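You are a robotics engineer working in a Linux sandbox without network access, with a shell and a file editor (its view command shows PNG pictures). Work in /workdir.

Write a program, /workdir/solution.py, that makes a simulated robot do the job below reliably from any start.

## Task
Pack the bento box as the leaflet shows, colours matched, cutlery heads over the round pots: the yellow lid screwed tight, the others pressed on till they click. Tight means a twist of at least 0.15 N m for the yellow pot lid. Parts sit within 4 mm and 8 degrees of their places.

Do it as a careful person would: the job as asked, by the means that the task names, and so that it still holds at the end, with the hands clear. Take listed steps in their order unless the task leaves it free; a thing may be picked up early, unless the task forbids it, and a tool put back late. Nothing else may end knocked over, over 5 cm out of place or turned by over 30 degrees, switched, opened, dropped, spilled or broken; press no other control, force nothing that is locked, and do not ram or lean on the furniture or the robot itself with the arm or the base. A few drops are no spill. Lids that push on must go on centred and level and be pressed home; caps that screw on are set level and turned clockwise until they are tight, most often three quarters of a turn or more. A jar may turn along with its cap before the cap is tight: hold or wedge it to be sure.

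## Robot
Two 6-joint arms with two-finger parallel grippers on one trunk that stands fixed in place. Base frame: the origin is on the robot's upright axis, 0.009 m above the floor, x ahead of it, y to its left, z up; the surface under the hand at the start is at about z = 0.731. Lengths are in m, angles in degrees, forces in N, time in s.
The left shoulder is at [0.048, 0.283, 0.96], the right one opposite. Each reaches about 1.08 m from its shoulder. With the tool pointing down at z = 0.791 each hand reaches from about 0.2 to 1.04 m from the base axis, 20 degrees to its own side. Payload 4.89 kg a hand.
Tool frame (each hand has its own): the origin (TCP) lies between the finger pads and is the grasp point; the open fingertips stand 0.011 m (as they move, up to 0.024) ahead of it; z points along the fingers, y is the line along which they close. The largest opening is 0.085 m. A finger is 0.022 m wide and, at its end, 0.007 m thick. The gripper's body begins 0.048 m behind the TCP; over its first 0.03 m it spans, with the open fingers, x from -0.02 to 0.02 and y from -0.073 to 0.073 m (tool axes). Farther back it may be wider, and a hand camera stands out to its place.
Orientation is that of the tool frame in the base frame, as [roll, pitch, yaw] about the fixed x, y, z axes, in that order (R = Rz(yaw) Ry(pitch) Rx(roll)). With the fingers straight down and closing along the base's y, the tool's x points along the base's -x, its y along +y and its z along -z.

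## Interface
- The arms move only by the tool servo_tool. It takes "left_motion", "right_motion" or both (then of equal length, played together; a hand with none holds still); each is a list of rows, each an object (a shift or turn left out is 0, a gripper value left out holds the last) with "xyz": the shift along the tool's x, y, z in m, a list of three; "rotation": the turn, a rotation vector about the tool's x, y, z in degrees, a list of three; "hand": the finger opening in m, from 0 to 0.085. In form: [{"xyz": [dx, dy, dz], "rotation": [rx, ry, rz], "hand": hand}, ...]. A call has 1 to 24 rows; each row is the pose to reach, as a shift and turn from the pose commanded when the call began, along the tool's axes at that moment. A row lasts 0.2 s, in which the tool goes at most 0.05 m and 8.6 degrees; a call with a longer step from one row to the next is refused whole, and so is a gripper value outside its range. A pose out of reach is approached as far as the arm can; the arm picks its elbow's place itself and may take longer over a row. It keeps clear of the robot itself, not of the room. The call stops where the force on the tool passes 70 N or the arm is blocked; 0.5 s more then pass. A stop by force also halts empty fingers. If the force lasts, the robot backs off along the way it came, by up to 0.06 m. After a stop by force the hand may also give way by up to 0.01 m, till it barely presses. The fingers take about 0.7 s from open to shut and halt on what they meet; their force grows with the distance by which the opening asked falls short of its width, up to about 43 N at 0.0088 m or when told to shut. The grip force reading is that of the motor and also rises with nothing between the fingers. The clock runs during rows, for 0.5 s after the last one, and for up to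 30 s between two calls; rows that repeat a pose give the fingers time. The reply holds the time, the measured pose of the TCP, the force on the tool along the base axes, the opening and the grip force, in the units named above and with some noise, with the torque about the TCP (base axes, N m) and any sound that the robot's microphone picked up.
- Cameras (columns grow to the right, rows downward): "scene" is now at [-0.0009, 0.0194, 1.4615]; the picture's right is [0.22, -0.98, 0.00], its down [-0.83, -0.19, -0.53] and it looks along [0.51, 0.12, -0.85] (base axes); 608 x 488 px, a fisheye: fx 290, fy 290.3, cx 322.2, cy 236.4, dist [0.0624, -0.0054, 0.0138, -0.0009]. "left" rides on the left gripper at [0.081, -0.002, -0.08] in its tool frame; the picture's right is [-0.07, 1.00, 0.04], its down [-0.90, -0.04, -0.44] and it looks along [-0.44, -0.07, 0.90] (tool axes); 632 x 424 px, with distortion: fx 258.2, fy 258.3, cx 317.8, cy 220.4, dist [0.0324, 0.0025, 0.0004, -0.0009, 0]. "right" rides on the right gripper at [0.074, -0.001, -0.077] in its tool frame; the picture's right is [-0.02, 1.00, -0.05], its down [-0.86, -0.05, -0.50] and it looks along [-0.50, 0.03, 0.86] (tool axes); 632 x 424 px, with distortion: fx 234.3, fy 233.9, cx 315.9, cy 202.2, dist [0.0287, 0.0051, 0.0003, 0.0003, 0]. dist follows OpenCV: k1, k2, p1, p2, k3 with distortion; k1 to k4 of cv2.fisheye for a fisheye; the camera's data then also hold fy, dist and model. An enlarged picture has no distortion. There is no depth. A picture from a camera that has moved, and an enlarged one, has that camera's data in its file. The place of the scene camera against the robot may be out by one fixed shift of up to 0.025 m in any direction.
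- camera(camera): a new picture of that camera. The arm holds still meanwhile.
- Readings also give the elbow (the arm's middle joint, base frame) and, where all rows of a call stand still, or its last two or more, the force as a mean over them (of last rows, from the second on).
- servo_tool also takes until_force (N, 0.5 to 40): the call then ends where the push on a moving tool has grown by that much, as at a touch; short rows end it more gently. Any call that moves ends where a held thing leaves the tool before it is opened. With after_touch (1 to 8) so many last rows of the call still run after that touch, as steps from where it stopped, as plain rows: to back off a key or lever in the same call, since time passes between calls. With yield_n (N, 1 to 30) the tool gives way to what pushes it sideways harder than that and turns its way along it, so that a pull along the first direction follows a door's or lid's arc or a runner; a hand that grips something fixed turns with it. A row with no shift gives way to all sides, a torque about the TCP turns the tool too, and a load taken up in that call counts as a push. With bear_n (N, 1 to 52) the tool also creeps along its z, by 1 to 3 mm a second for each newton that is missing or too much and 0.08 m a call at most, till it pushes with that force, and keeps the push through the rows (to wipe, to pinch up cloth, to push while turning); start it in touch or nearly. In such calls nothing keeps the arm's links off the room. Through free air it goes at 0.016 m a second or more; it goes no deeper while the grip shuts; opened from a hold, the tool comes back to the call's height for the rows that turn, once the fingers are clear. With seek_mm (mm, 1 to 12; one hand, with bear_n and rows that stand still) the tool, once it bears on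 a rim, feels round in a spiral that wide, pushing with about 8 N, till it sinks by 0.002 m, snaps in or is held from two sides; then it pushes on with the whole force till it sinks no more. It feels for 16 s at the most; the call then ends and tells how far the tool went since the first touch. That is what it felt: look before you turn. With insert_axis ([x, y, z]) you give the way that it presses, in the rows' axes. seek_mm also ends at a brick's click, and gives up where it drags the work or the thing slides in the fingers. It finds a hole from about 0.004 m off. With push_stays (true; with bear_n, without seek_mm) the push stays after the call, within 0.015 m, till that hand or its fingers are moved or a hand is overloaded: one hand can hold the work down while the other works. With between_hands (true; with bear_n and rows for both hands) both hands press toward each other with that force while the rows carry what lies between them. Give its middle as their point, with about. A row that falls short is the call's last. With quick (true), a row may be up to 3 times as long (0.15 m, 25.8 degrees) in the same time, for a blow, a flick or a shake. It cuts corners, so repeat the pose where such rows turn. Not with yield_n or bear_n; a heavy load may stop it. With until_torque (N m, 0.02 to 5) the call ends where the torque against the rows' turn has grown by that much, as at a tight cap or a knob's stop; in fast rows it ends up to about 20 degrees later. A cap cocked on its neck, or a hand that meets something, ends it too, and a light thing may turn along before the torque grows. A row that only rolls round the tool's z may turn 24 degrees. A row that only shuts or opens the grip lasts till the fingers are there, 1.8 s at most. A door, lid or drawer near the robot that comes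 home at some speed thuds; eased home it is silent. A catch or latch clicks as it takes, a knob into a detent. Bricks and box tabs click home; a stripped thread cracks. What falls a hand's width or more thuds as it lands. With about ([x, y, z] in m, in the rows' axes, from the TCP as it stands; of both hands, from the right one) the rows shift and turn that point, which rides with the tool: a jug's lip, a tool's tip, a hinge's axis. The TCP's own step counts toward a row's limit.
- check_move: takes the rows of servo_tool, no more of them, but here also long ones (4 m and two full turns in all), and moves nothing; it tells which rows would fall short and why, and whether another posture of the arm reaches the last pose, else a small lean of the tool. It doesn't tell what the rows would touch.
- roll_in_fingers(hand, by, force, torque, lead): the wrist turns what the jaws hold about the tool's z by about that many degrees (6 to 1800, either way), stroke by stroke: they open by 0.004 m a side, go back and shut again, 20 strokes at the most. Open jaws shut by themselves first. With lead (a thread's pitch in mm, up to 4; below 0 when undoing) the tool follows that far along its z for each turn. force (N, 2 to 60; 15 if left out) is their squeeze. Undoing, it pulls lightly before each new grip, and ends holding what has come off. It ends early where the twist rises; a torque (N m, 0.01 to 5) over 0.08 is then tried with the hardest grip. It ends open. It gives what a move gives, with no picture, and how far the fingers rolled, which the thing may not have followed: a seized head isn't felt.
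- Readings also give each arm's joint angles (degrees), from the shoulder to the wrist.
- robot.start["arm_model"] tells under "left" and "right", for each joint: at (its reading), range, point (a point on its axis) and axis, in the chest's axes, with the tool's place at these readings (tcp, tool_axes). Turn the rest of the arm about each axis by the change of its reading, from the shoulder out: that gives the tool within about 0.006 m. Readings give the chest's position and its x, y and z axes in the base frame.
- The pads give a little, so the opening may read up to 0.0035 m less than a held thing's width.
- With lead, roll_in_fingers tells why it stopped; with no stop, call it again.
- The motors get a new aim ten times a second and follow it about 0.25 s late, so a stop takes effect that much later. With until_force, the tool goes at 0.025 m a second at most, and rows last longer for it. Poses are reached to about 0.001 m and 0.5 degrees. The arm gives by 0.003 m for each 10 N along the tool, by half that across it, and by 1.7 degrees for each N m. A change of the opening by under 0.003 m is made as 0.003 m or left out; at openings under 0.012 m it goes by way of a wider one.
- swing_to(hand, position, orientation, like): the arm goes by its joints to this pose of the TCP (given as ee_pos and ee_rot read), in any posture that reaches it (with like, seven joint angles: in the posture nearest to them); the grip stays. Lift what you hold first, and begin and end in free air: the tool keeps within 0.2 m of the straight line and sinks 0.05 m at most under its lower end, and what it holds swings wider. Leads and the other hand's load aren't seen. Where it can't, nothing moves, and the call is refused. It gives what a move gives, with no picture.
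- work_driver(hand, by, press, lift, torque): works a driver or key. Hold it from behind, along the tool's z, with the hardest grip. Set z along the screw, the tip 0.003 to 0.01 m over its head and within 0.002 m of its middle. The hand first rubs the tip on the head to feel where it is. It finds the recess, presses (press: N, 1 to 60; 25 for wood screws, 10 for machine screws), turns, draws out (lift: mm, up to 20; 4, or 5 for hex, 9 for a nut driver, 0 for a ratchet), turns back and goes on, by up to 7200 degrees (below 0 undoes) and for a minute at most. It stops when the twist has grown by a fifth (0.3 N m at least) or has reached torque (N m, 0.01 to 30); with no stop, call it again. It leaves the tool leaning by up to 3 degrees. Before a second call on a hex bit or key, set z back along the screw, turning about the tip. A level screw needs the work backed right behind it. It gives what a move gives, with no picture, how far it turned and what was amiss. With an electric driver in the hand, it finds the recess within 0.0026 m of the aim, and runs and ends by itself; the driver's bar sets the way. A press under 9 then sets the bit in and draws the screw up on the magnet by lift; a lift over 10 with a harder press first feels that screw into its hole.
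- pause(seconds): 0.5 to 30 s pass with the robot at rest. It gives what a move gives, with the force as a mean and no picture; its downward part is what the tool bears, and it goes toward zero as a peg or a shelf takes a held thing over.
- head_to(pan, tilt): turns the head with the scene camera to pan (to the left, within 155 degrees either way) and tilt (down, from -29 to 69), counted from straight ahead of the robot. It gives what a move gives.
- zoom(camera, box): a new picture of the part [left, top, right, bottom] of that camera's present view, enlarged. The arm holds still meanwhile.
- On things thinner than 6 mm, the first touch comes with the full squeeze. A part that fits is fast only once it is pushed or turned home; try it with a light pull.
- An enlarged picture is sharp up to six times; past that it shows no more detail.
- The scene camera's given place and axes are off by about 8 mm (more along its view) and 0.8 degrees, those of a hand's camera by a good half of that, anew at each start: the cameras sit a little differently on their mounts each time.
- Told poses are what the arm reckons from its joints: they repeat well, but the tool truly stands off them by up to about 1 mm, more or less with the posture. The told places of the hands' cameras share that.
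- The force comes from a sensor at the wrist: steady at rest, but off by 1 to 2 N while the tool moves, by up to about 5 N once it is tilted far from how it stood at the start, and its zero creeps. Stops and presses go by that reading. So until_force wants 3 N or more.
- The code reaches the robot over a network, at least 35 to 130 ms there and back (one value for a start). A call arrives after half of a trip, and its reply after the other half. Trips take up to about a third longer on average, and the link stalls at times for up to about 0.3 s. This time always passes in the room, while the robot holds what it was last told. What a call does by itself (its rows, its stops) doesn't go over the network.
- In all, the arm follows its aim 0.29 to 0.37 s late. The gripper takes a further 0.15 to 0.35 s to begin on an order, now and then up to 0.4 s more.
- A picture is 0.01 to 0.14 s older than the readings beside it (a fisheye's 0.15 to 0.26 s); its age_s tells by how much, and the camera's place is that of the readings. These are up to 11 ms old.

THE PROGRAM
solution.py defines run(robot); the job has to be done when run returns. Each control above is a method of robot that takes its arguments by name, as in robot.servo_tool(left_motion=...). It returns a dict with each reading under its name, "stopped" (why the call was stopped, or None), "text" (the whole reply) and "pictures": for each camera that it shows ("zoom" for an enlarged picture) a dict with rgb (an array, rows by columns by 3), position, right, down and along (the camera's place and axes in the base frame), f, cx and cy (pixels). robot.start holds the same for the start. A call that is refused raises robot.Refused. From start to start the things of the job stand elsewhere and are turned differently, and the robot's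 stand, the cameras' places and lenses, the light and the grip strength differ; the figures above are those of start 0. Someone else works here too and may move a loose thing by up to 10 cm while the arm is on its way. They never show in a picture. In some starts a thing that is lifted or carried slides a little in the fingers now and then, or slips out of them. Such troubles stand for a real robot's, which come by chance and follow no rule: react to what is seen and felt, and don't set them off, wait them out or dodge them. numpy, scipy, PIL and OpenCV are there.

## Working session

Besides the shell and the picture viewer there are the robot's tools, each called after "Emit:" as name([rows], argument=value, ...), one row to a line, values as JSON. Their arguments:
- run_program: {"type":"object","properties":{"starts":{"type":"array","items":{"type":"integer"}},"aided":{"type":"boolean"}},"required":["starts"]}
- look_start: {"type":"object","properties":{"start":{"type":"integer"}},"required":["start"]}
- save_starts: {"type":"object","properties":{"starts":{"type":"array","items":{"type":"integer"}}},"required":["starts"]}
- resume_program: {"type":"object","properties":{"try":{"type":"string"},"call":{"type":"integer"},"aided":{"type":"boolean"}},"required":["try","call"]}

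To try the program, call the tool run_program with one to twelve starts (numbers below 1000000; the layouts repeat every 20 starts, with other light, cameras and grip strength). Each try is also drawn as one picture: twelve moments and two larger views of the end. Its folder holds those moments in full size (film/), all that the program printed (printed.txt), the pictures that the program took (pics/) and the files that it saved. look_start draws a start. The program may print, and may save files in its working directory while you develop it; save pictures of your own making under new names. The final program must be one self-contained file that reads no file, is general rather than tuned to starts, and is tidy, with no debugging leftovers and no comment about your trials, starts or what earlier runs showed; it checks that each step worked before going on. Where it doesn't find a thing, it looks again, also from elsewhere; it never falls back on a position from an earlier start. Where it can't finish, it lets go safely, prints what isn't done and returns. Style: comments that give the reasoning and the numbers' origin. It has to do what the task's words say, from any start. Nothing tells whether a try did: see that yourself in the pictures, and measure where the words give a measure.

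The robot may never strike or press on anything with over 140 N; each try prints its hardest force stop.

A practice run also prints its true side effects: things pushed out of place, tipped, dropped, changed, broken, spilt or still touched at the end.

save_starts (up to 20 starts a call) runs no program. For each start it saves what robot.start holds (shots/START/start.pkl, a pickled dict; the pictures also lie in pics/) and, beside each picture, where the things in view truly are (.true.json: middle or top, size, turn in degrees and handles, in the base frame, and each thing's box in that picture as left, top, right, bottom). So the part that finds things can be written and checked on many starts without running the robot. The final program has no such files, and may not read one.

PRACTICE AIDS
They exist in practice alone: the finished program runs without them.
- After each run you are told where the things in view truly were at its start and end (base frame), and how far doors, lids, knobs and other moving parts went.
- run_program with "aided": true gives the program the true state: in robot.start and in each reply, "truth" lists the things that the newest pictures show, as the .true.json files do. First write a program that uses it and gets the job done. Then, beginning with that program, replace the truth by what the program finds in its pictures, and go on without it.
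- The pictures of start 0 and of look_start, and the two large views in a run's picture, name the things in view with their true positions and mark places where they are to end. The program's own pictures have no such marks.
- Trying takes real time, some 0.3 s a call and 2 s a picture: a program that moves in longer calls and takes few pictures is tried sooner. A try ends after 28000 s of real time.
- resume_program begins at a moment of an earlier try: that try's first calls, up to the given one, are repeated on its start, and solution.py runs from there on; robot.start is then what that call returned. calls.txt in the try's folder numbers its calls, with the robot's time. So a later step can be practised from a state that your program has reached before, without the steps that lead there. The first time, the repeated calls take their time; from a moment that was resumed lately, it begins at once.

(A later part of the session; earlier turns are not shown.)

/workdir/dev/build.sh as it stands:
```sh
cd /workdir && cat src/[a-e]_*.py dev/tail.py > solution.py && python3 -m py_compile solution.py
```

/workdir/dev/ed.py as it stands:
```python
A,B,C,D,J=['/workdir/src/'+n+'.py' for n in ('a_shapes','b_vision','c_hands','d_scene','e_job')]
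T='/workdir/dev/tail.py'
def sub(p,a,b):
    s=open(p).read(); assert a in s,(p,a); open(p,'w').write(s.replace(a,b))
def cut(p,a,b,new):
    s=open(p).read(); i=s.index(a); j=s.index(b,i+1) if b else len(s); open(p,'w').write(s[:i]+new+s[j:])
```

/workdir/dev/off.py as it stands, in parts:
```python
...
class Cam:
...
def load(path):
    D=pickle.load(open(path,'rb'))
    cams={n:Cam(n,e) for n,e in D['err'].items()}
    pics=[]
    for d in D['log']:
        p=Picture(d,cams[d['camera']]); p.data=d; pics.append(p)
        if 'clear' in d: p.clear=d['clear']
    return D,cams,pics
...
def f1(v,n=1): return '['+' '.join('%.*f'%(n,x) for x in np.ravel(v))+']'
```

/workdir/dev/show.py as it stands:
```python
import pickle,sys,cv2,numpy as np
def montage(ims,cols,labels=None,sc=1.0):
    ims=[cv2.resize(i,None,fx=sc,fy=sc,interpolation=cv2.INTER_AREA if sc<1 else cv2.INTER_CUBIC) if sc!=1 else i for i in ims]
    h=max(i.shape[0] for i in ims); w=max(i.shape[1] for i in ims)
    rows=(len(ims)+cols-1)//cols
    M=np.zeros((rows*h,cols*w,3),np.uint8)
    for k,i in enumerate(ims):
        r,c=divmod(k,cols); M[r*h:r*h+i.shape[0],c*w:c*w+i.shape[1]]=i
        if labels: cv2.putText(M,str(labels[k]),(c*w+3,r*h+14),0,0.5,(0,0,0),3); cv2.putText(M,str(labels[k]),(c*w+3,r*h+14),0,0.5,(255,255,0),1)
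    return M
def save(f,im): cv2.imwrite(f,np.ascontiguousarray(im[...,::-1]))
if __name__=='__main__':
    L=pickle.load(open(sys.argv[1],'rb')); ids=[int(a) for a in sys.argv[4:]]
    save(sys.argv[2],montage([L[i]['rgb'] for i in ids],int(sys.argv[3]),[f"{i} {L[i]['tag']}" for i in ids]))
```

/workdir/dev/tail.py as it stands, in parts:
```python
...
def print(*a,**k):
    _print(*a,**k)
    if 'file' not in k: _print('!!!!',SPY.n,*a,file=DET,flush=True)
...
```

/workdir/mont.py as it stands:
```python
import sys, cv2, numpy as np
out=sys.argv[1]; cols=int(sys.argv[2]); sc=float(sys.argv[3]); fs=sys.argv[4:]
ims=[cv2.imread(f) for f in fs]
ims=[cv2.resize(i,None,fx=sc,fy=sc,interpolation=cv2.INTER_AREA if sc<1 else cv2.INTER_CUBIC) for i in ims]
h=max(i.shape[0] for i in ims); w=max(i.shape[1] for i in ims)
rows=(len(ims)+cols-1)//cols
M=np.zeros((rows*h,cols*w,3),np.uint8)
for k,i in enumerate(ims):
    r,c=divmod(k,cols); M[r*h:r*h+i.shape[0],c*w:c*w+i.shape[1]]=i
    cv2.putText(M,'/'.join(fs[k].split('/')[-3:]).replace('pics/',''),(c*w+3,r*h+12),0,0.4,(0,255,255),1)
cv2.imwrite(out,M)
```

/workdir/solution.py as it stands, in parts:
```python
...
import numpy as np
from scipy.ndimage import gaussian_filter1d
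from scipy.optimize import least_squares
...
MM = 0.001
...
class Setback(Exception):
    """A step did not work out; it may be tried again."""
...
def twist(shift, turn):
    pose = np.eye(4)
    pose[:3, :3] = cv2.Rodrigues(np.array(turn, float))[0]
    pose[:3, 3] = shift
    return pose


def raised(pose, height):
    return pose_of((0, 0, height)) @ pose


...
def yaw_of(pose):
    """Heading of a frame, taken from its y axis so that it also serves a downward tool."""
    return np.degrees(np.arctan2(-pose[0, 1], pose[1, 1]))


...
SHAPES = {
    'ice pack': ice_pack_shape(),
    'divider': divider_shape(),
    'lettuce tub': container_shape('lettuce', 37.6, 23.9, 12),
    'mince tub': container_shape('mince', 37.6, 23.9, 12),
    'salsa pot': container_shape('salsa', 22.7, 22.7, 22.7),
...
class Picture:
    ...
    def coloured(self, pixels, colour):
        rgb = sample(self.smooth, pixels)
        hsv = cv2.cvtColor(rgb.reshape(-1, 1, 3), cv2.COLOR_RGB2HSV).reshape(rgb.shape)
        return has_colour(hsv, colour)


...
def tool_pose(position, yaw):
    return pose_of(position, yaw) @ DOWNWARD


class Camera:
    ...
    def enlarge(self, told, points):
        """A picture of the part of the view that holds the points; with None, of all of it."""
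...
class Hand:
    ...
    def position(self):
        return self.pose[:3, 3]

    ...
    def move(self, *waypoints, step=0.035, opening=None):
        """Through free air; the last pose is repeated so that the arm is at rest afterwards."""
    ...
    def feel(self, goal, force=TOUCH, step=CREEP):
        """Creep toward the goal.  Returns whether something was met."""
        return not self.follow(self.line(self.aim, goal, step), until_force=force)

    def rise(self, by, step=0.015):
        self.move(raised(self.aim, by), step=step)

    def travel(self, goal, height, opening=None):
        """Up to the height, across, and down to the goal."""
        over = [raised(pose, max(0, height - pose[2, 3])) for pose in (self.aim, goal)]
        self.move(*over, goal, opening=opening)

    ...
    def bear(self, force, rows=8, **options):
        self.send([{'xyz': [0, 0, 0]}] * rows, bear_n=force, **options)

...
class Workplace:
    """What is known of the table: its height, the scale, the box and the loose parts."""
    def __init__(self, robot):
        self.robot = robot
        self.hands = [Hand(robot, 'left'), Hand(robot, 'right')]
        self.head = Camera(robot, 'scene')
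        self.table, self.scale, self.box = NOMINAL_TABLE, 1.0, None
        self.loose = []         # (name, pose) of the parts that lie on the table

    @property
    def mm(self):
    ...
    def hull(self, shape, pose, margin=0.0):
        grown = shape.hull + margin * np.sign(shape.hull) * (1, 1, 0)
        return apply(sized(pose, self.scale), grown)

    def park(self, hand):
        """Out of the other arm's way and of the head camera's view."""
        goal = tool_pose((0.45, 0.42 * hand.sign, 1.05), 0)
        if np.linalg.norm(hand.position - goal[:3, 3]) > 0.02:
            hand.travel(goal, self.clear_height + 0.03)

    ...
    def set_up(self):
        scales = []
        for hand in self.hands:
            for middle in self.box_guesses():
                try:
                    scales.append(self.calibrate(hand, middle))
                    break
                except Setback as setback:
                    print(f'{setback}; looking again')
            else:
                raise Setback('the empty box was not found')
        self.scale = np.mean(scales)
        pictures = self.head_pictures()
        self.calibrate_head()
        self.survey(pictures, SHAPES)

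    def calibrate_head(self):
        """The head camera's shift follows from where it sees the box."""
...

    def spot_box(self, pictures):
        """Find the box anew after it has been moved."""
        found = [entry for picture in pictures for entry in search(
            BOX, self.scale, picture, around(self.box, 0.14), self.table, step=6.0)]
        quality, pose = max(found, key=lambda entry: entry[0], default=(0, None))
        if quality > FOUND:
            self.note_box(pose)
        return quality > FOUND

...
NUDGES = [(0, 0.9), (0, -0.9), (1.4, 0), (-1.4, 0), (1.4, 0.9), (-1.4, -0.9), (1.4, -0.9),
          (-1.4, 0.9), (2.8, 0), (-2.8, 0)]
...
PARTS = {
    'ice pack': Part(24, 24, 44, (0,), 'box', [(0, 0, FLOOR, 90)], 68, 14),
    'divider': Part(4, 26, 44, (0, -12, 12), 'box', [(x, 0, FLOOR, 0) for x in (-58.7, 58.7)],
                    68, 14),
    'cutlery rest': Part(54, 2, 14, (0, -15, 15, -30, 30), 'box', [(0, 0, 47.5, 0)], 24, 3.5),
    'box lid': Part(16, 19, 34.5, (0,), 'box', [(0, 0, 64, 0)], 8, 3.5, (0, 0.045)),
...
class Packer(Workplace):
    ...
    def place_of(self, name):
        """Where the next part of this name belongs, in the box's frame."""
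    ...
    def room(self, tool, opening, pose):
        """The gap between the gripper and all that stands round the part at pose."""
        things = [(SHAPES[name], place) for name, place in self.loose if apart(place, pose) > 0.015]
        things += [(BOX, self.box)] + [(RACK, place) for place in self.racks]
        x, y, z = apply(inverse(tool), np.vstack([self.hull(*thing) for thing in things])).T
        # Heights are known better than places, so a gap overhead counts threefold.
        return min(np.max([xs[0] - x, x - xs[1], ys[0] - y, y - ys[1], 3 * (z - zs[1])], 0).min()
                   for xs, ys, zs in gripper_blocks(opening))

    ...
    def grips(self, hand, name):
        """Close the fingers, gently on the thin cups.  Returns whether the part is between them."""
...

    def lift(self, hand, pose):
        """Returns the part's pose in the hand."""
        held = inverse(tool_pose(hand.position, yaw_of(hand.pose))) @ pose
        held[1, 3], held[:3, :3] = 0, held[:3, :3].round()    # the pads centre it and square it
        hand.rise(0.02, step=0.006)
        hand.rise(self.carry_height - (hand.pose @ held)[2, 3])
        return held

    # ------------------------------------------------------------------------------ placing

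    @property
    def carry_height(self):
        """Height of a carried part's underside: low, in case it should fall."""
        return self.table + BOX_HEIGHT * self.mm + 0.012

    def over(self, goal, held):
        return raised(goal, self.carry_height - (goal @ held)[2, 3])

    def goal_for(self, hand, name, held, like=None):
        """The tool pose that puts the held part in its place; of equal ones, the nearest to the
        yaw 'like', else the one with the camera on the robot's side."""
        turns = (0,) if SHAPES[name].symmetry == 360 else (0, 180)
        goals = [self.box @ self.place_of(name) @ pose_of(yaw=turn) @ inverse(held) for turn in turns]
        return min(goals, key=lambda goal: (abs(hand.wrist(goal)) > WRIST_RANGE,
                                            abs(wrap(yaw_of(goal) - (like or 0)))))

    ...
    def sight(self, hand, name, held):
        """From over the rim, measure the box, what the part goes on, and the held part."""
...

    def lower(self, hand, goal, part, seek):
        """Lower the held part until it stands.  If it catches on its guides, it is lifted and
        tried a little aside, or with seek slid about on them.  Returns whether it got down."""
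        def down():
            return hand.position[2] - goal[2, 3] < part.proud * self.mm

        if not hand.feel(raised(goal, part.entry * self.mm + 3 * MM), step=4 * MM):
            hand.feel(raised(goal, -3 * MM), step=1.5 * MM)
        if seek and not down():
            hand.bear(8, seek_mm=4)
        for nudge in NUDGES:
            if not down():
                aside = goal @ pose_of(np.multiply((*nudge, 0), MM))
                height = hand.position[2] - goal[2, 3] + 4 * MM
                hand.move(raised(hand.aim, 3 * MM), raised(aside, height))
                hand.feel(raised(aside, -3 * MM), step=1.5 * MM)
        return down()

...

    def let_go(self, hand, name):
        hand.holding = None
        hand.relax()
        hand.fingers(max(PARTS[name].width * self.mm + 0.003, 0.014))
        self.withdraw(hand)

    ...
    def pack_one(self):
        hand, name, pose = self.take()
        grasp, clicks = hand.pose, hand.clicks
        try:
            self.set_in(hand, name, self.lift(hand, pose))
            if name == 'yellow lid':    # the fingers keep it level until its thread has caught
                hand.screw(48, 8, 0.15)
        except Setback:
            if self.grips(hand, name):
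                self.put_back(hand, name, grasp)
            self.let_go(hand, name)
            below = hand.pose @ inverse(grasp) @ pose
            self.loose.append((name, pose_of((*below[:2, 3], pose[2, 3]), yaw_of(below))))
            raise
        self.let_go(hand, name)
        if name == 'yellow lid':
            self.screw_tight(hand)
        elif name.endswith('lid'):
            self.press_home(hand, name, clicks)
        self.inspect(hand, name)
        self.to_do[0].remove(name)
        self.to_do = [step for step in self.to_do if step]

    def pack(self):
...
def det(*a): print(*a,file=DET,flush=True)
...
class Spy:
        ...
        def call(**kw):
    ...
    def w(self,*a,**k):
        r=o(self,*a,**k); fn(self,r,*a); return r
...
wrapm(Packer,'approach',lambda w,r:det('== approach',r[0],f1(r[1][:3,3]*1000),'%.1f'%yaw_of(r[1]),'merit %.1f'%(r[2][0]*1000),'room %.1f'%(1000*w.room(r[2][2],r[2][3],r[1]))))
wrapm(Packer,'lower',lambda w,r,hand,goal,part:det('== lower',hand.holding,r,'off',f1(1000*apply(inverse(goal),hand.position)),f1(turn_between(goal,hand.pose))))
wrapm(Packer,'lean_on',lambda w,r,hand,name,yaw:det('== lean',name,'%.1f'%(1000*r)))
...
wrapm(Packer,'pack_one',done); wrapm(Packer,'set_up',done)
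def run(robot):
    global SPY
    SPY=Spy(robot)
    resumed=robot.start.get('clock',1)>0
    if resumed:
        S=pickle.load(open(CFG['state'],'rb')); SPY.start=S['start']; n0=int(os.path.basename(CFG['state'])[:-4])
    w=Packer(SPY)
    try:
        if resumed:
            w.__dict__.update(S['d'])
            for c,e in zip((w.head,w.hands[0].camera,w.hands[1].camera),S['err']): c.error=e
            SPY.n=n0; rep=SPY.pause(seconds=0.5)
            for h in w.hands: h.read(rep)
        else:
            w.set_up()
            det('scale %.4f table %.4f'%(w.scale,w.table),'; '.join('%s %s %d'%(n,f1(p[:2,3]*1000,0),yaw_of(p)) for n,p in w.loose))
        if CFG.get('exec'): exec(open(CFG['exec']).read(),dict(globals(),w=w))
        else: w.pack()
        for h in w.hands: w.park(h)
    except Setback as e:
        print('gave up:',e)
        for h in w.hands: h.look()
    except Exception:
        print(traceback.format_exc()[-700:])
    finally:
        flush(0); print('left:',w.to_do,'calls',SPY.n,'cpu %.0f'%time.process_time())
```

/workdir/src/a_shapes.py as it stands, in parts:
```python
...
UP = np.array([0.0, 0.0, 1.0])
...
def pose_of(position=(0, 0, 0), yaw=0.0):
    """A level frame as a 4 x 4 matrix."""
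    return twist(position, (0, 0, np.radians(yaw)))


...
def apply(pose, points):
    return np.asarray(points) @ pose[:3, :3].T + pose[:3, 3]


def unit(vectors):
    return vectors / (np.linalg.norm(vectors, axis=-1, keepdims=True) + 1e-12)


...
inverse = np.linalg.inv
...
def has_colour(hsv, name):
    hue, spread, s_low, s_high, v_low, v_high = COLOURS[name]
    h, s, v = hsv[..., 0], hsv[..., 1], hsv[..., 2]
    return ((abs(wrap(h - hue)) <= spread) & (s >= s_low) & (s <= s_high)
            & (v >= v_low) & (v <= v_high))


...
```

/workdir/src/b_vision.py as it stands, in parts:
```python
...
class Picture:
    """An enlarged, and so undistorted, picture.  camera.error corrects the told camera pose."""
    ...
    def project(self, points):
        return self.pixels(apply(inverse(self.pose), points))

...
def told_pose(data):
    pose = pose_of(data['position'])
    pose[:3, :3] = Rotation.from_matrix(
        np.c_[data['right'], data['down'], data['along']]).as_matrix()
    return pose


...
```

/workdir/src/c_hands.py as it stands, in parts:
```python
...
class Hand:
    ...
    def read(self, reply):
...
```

View /workdir/tmp/a.png

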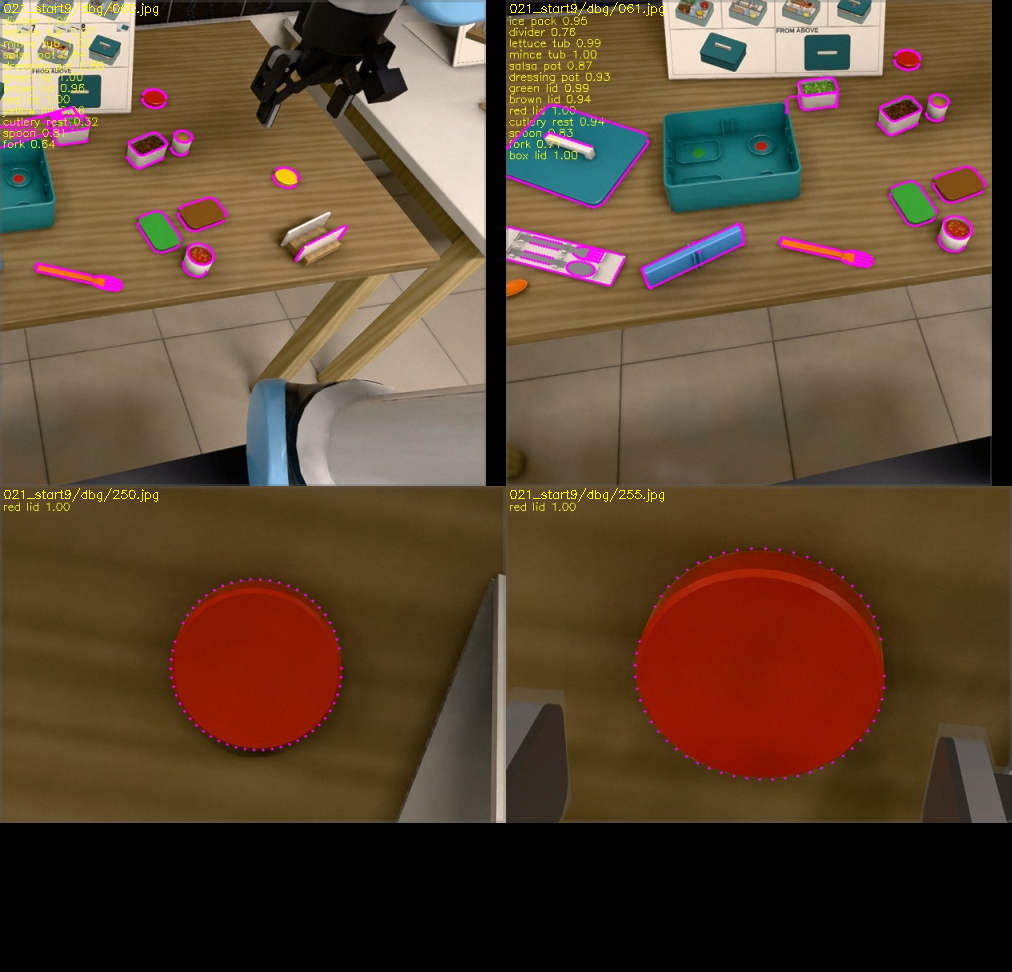

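```bash
cd /workdir && cat dev/off.py dev/leaf.py; ls shots/9/pics; python3 mont.py tmp/a.png 4 0.62 $(for s in 1 2 3 4 5 6 8 9; do ls shots/$s/pics/*scene.png; done)
```

```text
import pickle,sys,time,glob,numpy as np,cv2
src=''.join(open(f).read() for f in sorted(glob.glob('/workdir/src/[a-z]_*.py')))
exec(src,globals())
sys.path.insert(0,'/workdir/dev')
from show import montage,save
class Cam:
    def __init__(s,name,err): s.name=name; s.error=err
def load(path):
    D=pickle.load(open(path,'rb'))
    cams={n:Cam(n,e) for n,e in D['err'].items()}
    pics=[]
    for d in D['log']:
        p=Picture(d,cams[d['camera']]); p.data=d; pics.append(p)
        if 'clear' in d: p.clear=d['clear']
    return D,cams,pics
def draw(p,items,scale,im=None):
    if im is None:
        im=(p.rgb*255).astype(np.uint8).copy()
        im[p.clear==0]=im[p.clear==0]*0.6+40
    for shape,pose in items:
        T=inverse(p.pose)@sized(pose,scale)
        pts,ac,c=shape.outline(inverse(T)[:3,3])
        for u,v in p.pixels(apply(T,pts[c])):
            if abs(u)<5000 and abs(v)<5000: cv2.circle(im,(int(u*16),int(v*16)),14,(255,0,255),-1,cv2.LINE_AA,4)
    return im
def loadp(path):
    D=pickle.load(open(path,'rb')); p=Picture(D['data'],Cam(D['camera'],D['err']))
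    p.clear=np.unpackbits(D['clear'])[:p.clear.size].reshape(p.clear.shape); p.D=D
    return p
def f1(v,n=1): return '['+' '.join('%.*f'%(n,x) for x in np.ravel(v))+']'
import cv2,numpy as np,json,glob,sys
sys.path.insert(0,'dev')
from show import montage
ims=[]
for s in range(10):
    f=glob.glob(f'shots/{s}/pics/*scene.png')[0]
    im=cv2.imread(f)
    ims.append(im[20:290,230:530])
cv2.imwrite('tmp/leaf.png',montage(ims,4,list(range(10)),1.6))
000_left.json
000_left.png
000_left.true.json
000_right.json
000_right.png
000_right.true.json
000_scene.json
000_scene.png
000_scene.true.json
```

View /workdir/tmp/a.png

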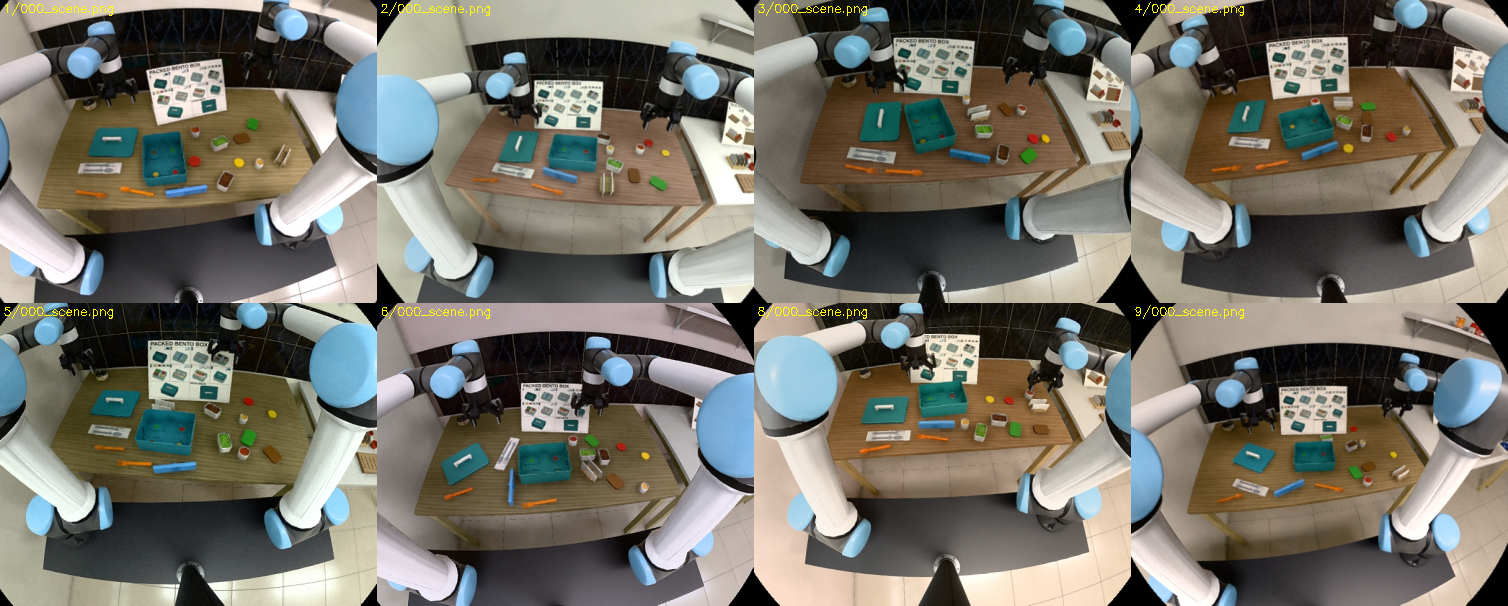

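```bash
cd /workdir && cat > dev/leaf2.py <<'E'
exec(open('/workdir/dev/off.py').read())
import json
for run,s in (('021',9),('021',7),('020',4),('021',5)):
    S=pickle.load(open(sorted(glob.glob(f'/workdir/runs/{run}_start{s}/state/*.pkl'),key=lambda f:int(f.split('/')[-1][:-4]))[0],'rb'))
    d=S['start']['pictures']['scene']; pose=told_pose(d)@S['err'][0]; table=S['d']['table']; sc=S['d']['scale']
    rgb=d['rgb']; K=np.array([[d['f'],0,d['cx']],[0,d['fy'],d['cy']],[0,0,1.]])
    hsv=cv2.cvtColor(cv2.resize(rgb,None,fx=4,fy=4,interpolation=cv2.INTER_CUBIC).astype(np.float32)/255,cv2.COLOR_RGB2HSV)
    m=(has_colour(hsv,'white')&(hsv[...,2]>0.5)).astype(np.uint8)
    n,lab,st,ce=cv2.connectedComponentsWithStats(m)
    k=min((i for i in range(1,n) if st[i,4]>30000),key=lambda i:np.hypot(ce[i][0]-1200,ce[i][1]-560))
    c=cv2.convexHull(np.argwhere(lab==k)[:,::-1].astype(np.int32)); q=cv2.approxPolyDP(c,25,True)[:,0]
    print(s,sc,q.tolist())
    if len(q)!=4: continue
    q=(q+0.5)/4-0.5; q=q[np.argsort(q[:,1])]; top=q[:2][np.argsort(q[:2,0])]; bot=q[2:][np.argsort(q[2:,0])]
    px=np.vstack([bot,top])
    def res(x):
        P=pose_of((x[0],x[1],table),x[2]); w,h,l=x[3:]
        pts=apply(inverse(pose)@P,[(0,w,0),(0,-w,0),(h*np.sin(l),w,h*np.cos(l)),(h*np.sin(l),-w,h*np.cos(l))])
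        return (cv2.fisheye.projectPoints(pts[None],np.zeros(3),np.zeros(3),K,np.array(d['dist'],float))[0][0]-px).ravel()
    r=least_squares(res,[0.8,0,0,0.2,0.3,0.3]); print('  ',r.x.round(3),np.degrees(r.x[5]).round(1),abs(r.fun).max().round(2))
E
python3 dev/leaf2.py
```

```text
9 0.924373464228287 [[1393, 541], [1418, 669], [1387, 841], [971, 849], [958, 545]]
7 1.0149836776984686 [[1438, 294], [1409, 668], [903, 658], [912, 287]]
   [ 0.74   0.082 -0.012  0.229  0.334  0.698] 40.0 1.0
4 1.0137024133539214 [[1407, 593], [919, 640], [871, 282], [1394, 239]]
   [0.87  0.055 4.099 0.228 0.327 0.508] 29.1 0.1
5 1.054892961279954 [[1509, 328], [1474, 644], [984, 683], [955, 245], [1342, 249]]
```

View /workdir/runs/021_start9/film/07_464s.png

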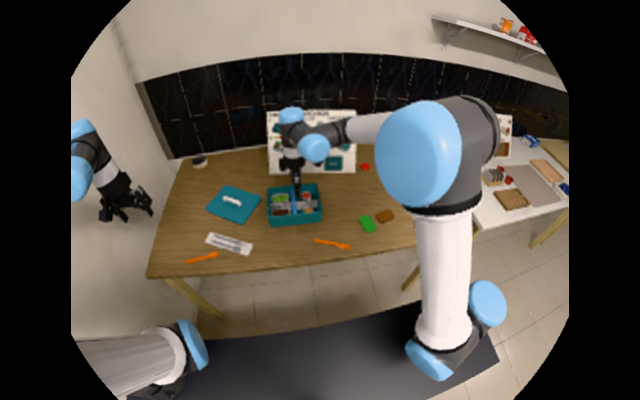

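```bash
cd /workdir && cat > dev/leaf3.py <<'E'
exec(open('/workdir/dev/off.py').read())
import json
def pinhole(d,target,f=620,size=(608,488)):
    pose=told_pose(d); z=unit(np.array(target)-pose[:3,3]); x=unit(np.cross(z,UP)); y=np.cross(z,x)
    R=np.c_[x,y,z]; K=np.array([[d['f'],0,d['cx']],[0,d['fy'],d['cy']],[0,0,1.]]); N=np.array([[f,0,size[0]/2],[0,f,size[1]/2],[0,0,1.]])
    m=cv2.fisheye.initUndistortRectifyMap(K,np.array(d['dist'],float),R.T@pose[:3,:3],N,size,cv2.CV_32FC1)
    return Picture(dict(rgb=cv2.remap(d['rgb'],*m,cv2.INTER_CUBIC),f=f,cx=size[0]/2,cy=size[1]/2,position=pose[:3,3],right=x,down=y,along=z),Cam('scene',np.eye(4)))
ims=[]
for s in range(10):
    d=pickle.load(open(f'/workdir/shots/{s}/start.pkl','rb'))['pictures']['scene']
    t=json.load(open(f'/workdir/shots/{s}/pics/000_scene.true.json')); t=t if isinstance(t,list) else t['things']
    b=t[0]; table=b['centre'][2]-b['size'][2]/2; sc=b['size'][0]/0.227
    p=pinhole(d,(0.85,0,table+0.05))
    hsv=cv2.cvtColor(p.smooth,cv2.COLOR_RGB2HSV); m=(has_colour(hsv,'white')&(hsv[...,2]>0.55)).astype(np.uint8)
    n,lab,st,ce=cv2.connectedComponentsWithStats(m)
    k=min((i for i in range(1,n) if st[i,4]>5000),key=lambda i:np.hypot(ce[i][0]-304,ce[i][1]-200))
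    c=max(cv2.findContours((lab==k).astype(np.uint8),cv2.RETR_EXTERNAL,cv2.CHAIN_APPROX_NONE)[0],key=len)[:,0].astype(float)
    def quad(x):
        P=pose_of((x[0],x[1],table),x[2]*100); w,h,l=x[3:]
        return p.project(apply(P,[(0,w,0),(0,-w,0),(h*np.sin(l),-w,h*np.cos(l)),(h*np.sin(l),w,h*np.cos(l))]))
    def res(x):
        q=quad(x); n=unit((np.roll(q,-1,0)-q)[:,::-1]*(1,-1))
        return ((c[:,None]-q)*n).sum(2).min(1)
    lo,hi=c.min(0),c.max(0); ext=[c[(c@v).argmax()] for v in ((-1,1),(1,1),(1,-1),(-1,-1))]
    x=least_squares(lambda x:(quad(np.r_[x,0.228,0.327,0.52])-ext).ravel(),[0.8,0,0],loss='cauchy',f_scale=20).x
    x=np.r_[x,0.228,0.327,0.52]
    for fs in (5,2,0.7): x=least_squares(res,x,loss='cauchy',f_scale=fs).x
    P=pose_of((x[0],x[1],table),x[2]*100)
    rel=sorted(((apply(inverse(P),q['centre'])[:2]*1000).round().astype(int).tolist(),q['name']) for q in t)
    print(s,'s %.3f'%sc,f1(x[:2],3),'yaw %.1f w %.3f h %.3f lean %.1f'%(x[2]*100,x[3],x[4],np.degrees(x[5])),rel[-3:])
    im=(p.rgb*255).astype(np.uint8).copy(); cv2.polylines(im,[quad(x).astype(np.int32)],True,(255,0,255)); ims.append(im[...,::-1])
cv2.imwrite('/workdir/tmp/a.png',montage(ims,5,list(range(10)),0.5))
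E
python3 dev/leaf3.py
```

```text
0 s 1.044 [0.837 0.023] yaw -3.3 w 0.220 h 0.316 lean 31.4 [([-167, -36], 'dressing pot'), ([-149, -304], 'lettuce tub'), ([-93, -472], 'brown tub lid')]
1 s 1.009 [0.767 -0.152] yaw 9.0 w 0.203 h 0.293 lean 30.4 [([-166, -288], 'green tub lid'), ([-145, 37], 'salsa pot'), ([-67, 447], 'bento lid')]
2 s 1.057 [0.921 0.087] yaw -0.3 w 0.213 h 0.308 lean 29.7 [([-171, 241], 'bento lid'), ([-114, -527], 'red pot lid'), ([-110, -245], 'mince tub')]
3 s 1.035 [0.781 -0.053] yaw -8.4 w 0.210 h 0.301 lean 29.8 [([-67, -485], 'salsa pot'), ([-62, -401], 'brown tub lid'), ([-34, -183], 'dressing pot')]
4 s 1.013 [0.907 0.049] yaw 3.5 w 0.239 h 0.344 lean 30.4 [([-167, 375], 'bento lid'), ([-140, -162], 'divider'), ([-140, -11], 'salsa pot')]
5 s 1.053 [0.761 -0.037] yaw -5.5 w 0.219 h 0.313 lean 31.2 [([-95, -443], 'yellow pot lid'), ([-70, 412], 'bento lid'), ([-17, -320], 'red pot lid')]
6 s 1.040 [0.845 -0.118] yaw -9.7 w 0.202 h 0.290 lean 30.9 [([-138, -356], 'red pot lid'), ([-126, -82], 'salsa pot'), ([-105, -190], 'green tub lid')]
7 s 1.018 [0.754 0.093] yaw 1.2 w 0.230 h 0.330 lean 31.1 [([-146, -503], 'yellow pot lid'), ([-133, -377], 'red pot lid'), ([-43, -281], 'mince tub')]
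8 s 1.070 [0.926 -0.041] yaw -4.4 w 0.208 h 0.300 lean 28.3 [([-185, -374], 'red pot lid'), ([-185, -258], 'yellow pot lid'), ([-134, -506], 'salsa pot')]
9 s 0.925 [0.831 -0.161] yaw -9.3 w 0.210 h 0.301 lean 32.2 [([-81, -285], 'dressing pot'), ([-36, -71], 'lettuce tub'), ([75, -262], 'red pot lid')]
```

```bash
cd /workdir && python3 - <<'E'
exec(open('dev/ed.py').read())
sub(D,'''        self.loose = []         # (name, pose) of the parts that lie on the table
''','''        self.loose = []         # (name, pose) of the parts that lie on the table
        self.leaflet, self.sheet = None, np.zeros((0, 3))
''')
sub(D,'''        self.calibrate_head()
        self.survey''','''        self.calibrate_head()
        self.spot_leaflet()
        self.survey''')
sub(D,'''    def spot_box(self, pictures):''','''    def spot_leaflet(self):
        """The hands have to keep off the leaflet, the largest white area behind the box, which
        leans back by 30 degrees.  Notes a frame on its foot line and points all over it."""
        picture = self.head.enlarge(told_pose(self.head.lens),
                                    [(x, y, self.table) for x in (0.6, 1.15) for y in (-0.55, 0.55)])
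        grid = np.mgrid[0.6:1.15:0.003, -0.55:0.55:0.003]
        places = np.dstack([*grid, np.full(grid[0].shape, self.table)])
        areas = label(picture.coloured(picture.project(places), 'white'))[0]
        white = areas == 1 + np.bincount(areas.ravel(), minlength=2)[1:].argmax()
        front = places[white & (white.cumsum(0) == 1)]
        if not 0.35 < 0.003 * len(front) < 0.8:
            return      # unseen, it is still felt: the hands go down on guard
        # Parts may hide stretches of the foot: the line with the most points on it is taken.
        foot = max((pose_of(point, yaw) for point in front[::5] for yaw in range(-25, 26)),
                   key=lambda line: (abs(apply(inverse(line), front)[:, 0]) < 0.003).sum())
        plane = foot @ twist((0, 0, 0), (0, np.radians(30), 0))
        eye, behind = (apply(inverse(plane), v) for v in (picture.pose[:3, 3], places[white]))
        across = eye[1] + (behind[:, 1] - eye[1]) * eye[0] / (eye[0] - behind[:, 0])
        low, high = np.percentile(across, (2, 98)) + (-0.02, 0.02)
        self.leaflet = foot
        self.sheet = apply(plane, [(-0.008, y, z) for y in np.linspace(low, high, 60)
                                   for z in np.arange(0, 0.3, 0.008)])

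    def spot_box(self, pictures):''')
sub(A,'import gaussian_filter1d','import gaussian_filter1d, label')
sub(J,'''        x, y, z = apply(inverse(tool), np.vstack([self.hull(*thing) for thing in things])).T
''','''        points = np.vstack([self.hull(*thing) for thing in things] + [self.sheet])
        x, y, z = apply(inverse(tool), points).T
''')
cut(J,'    def lift(self','    # ------------------------------------------------------------------------------ placing','''    def lift(self, hand, name, pose):
        """Returns the part's pose in the hand."""
        held = inverse(tool_pose(hand.position, yaw_of(hand.pose))) @ pose
        held[1, 3], held[:3, :3] = 0, held[:3, :3].round()    # the pads centre it and square it
        hand.rise(0.02, step=0.006)
        above = raised(hand.aim, self.carry_height - (hand.pose @ held)[2, 3])
        hand.move(above, self.before_leaflet(name, above), step=0.015)
        return held

    def before_leaflet(self, name, tool):
        """The nearest pose from which a carried part can be turned and moved aside freely."""
        if self.leaflet is None:
            return tool
        radius = max(np.linalg.norm(SHAPES[name].half) * self.mm, 0.07)
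        overlap = (inverse(self.leaflet) @ tool)[0, 3] + radius - 0.03   # it leans away that far
        return pose_of(-max(overlap, 0) * self.leaflet[:3, 0]) @ tool

''')
sub(J,'self.lift(hand, pose)','self.lift(hand, name, pose)')
cut(J,'    def lower(self','    def let_go(','''    def lower(self, hand, goal, part, nudges, seek=False):
        """Lower the held part until it stands.  If it catches on its guides, it is lifted and
        tried a little aside, or with seek slid about on them.  Returns whether it got down."""
        def down():
            return hand.position[2] - goal[2, 3] < part.proud * self.mm

        # A finger's sloping back may brush the box's rim on the way, which stops the first call.
        hand.feel(raised(goal, part.entry * self.mm + 3 * MM), step=4 * MM)
        hand.feel(raised(goal, -3 * MM), step=1.5 * MM)
        if seek and not down():
            hand.bear(8, seek_mm=4)
        for nudge in nudges:
            if not down():
                aside = goal @ pose_of(np.multiply((*nudge, 0), MM))
                height = hand.position[2] - goal[2, 3] + 4 * MM
                hand.move(raised(hand.aim, 3 * MM), raised(aside, height))
                hand.feel(raised(aside, -3 * MM), step=1.5 * MM)
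        return down()

    def set_in(self, hand, name, held):
        # A part that has slid in the fingers also stops high, so it is soon looked at again.
        for nudges, seek in ((NUDGES[:4], False), (NUDGES, True), (NUDGES, True)):
            held = self.sight(hand, name, held)
            goal = self.goal_for(hand, name, held, yaw_of(hand.pose))
            hover = self.over(goal, held)
            hand.move(hover, step=0.02)
            if self.lower(hand, goal, PARTS[name], nudges, seek):
                break
            hand.move(hover, step=0.008)
        else:
            raise Setback(f'the {name} does not go in')
        if name.endswith('tub'):
            # A finger is 13 mm thick, and a tub's lid leaves 12.4 mm to the wall: the tub is slid
            # inward by the play in its seat.
            inward = -np.sign(self.place_of(name)[1, 3]) * self.box[:3, 1]
            hand.feel(pose_of((1.8 * inward + 0.5 * UP) * MM) @ goal, step=0.5 * MM)

    def put_back(self, hand, name, tool):
        """Set the held part down where it was taken or, failing that, where it is."""
        above = raised(tool, self.carry_height - self.table)
        try:
            hand.travel(self.before_leaflet(name, above), above[2, 3])
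            hand.move(above)
            self.lower(hand, tool, PARTS[name], NUDGES)
        except Setback:
            if self.grips(hand, name):
                hand.holding = None
                hand.feel(raised(hand.aim, tool[2, 3] - hand.aim[2, 3]))

''')
open('src/f_run.py','w').write('''

def run(robot):
    packer = Packer(robot)
    try:
        packer.set_up()
        packer.pack()
        print('The bento box is packed and shut.')
    except (Setback, robot.Refused) as reason:
        print(f"Giving up: {reason}.  Not done: {', '.join(sum(packer.to_do, []))}.")
    for hand in packer.hands:
        try:
            packer.park(hand)
        except (Setback, robot.Refused) as reason:
            print(f'The {hand.side} hand is not parked: {reason}.')
''')
sub(T,"lambda w,r,hand,goal,part:","lambda w,r,hand,goal,*a:")
sub(T,"            det('scale","            det('leaflet',w.leaflet is not None and (f1(w.sheet[0]*1000),f1(w.sheet[-38]*1000)))\n            det('scale")
E
echo 'cd /workdir && cat src/[a-f]_*.py > solution.py && python3 -m py_compile solution.py' > dev/final.sh
cat > dev/leaf4.py <<'E'
src3=open('/workdir/dev/leaf3.py').read(); exec(src3[:src3.index('ims=[]')])
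ims=[]
for s in range(10):
    d=pickle.load(open(f'/workdir/shots/{s}/start.pkl','rb'))['pictures']['scene']
    t=json.load(open(f'/workdir/shots/{s}/pics/000_scene.true.json')); t=t if isinstance(t,list) else t['things']
    b=t[0]; w=Workplace.__new__(Workplace); w.table=b['centre'][2]-b['size'][2]/2; w.leaflet=None
    p=pinhole(d,(0.8,0,w.table),f=480)
    class H: lens=d; enlarge=staticmethod(lambda *a:p)
    w.head=H; t0=time.time(); w.spot_leaflet(); print(s,w.leaflet is not None and yaw_of(w.leaflet),'%.2f'%(time.time()-t0))
    im=(p.rgb*255).astype(np.uint8).copy()
    if w.leaflet is not None: cv2.polylines(im,[cv2.convexHull(p.project(w.sheet).astype(np.int32))],True,(255,0,255),2)
    ims.append(im[...,::-1])
cv2.imwrite('/workdir/tmp/a.png',montage(ims,5,list(range(10)),0.5))
E
python3 dev/leaf4.py | tr '\n' ';'
```

```text
0 -3.0000000000000004 0.04;1 9.0 0.05;2 -1.0 0.03;3 -9.0 0.05;4 4.0 0.04;5 -6.000000000000001 0.05;6 -10.0 0.04;7 1.0 0.06;8 -5.0 0.04;9 -9.0 0.04;
```

View /workdir/tmp/a.png

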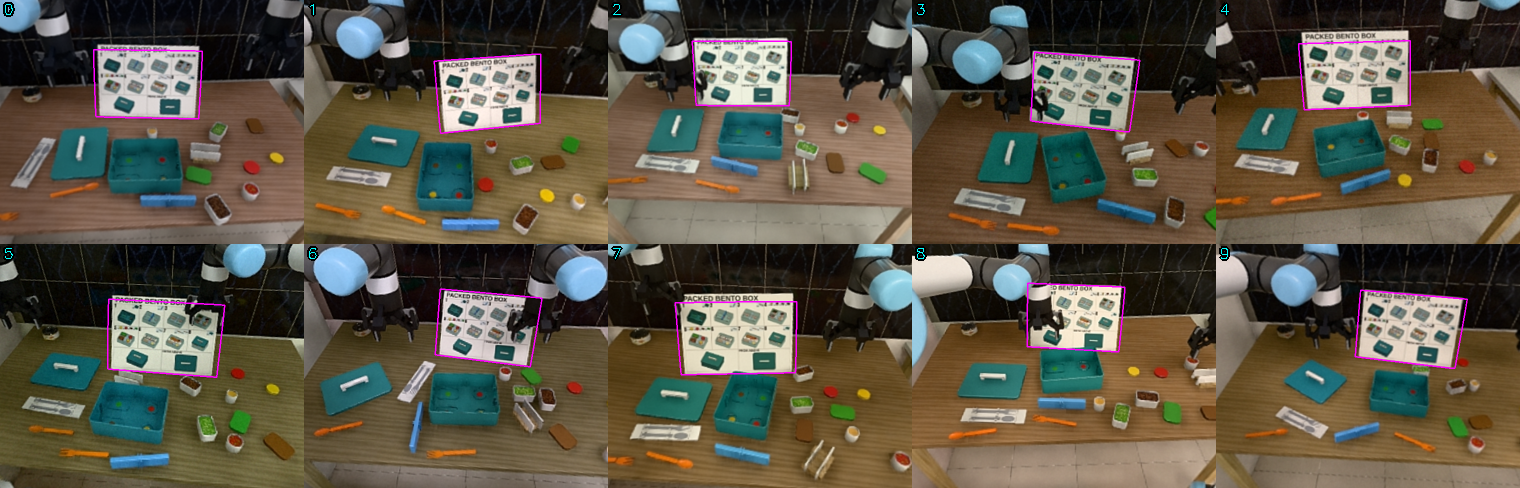

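```bash
cd /workdir && sh dev/build.sh
```

```text
(no output)
```

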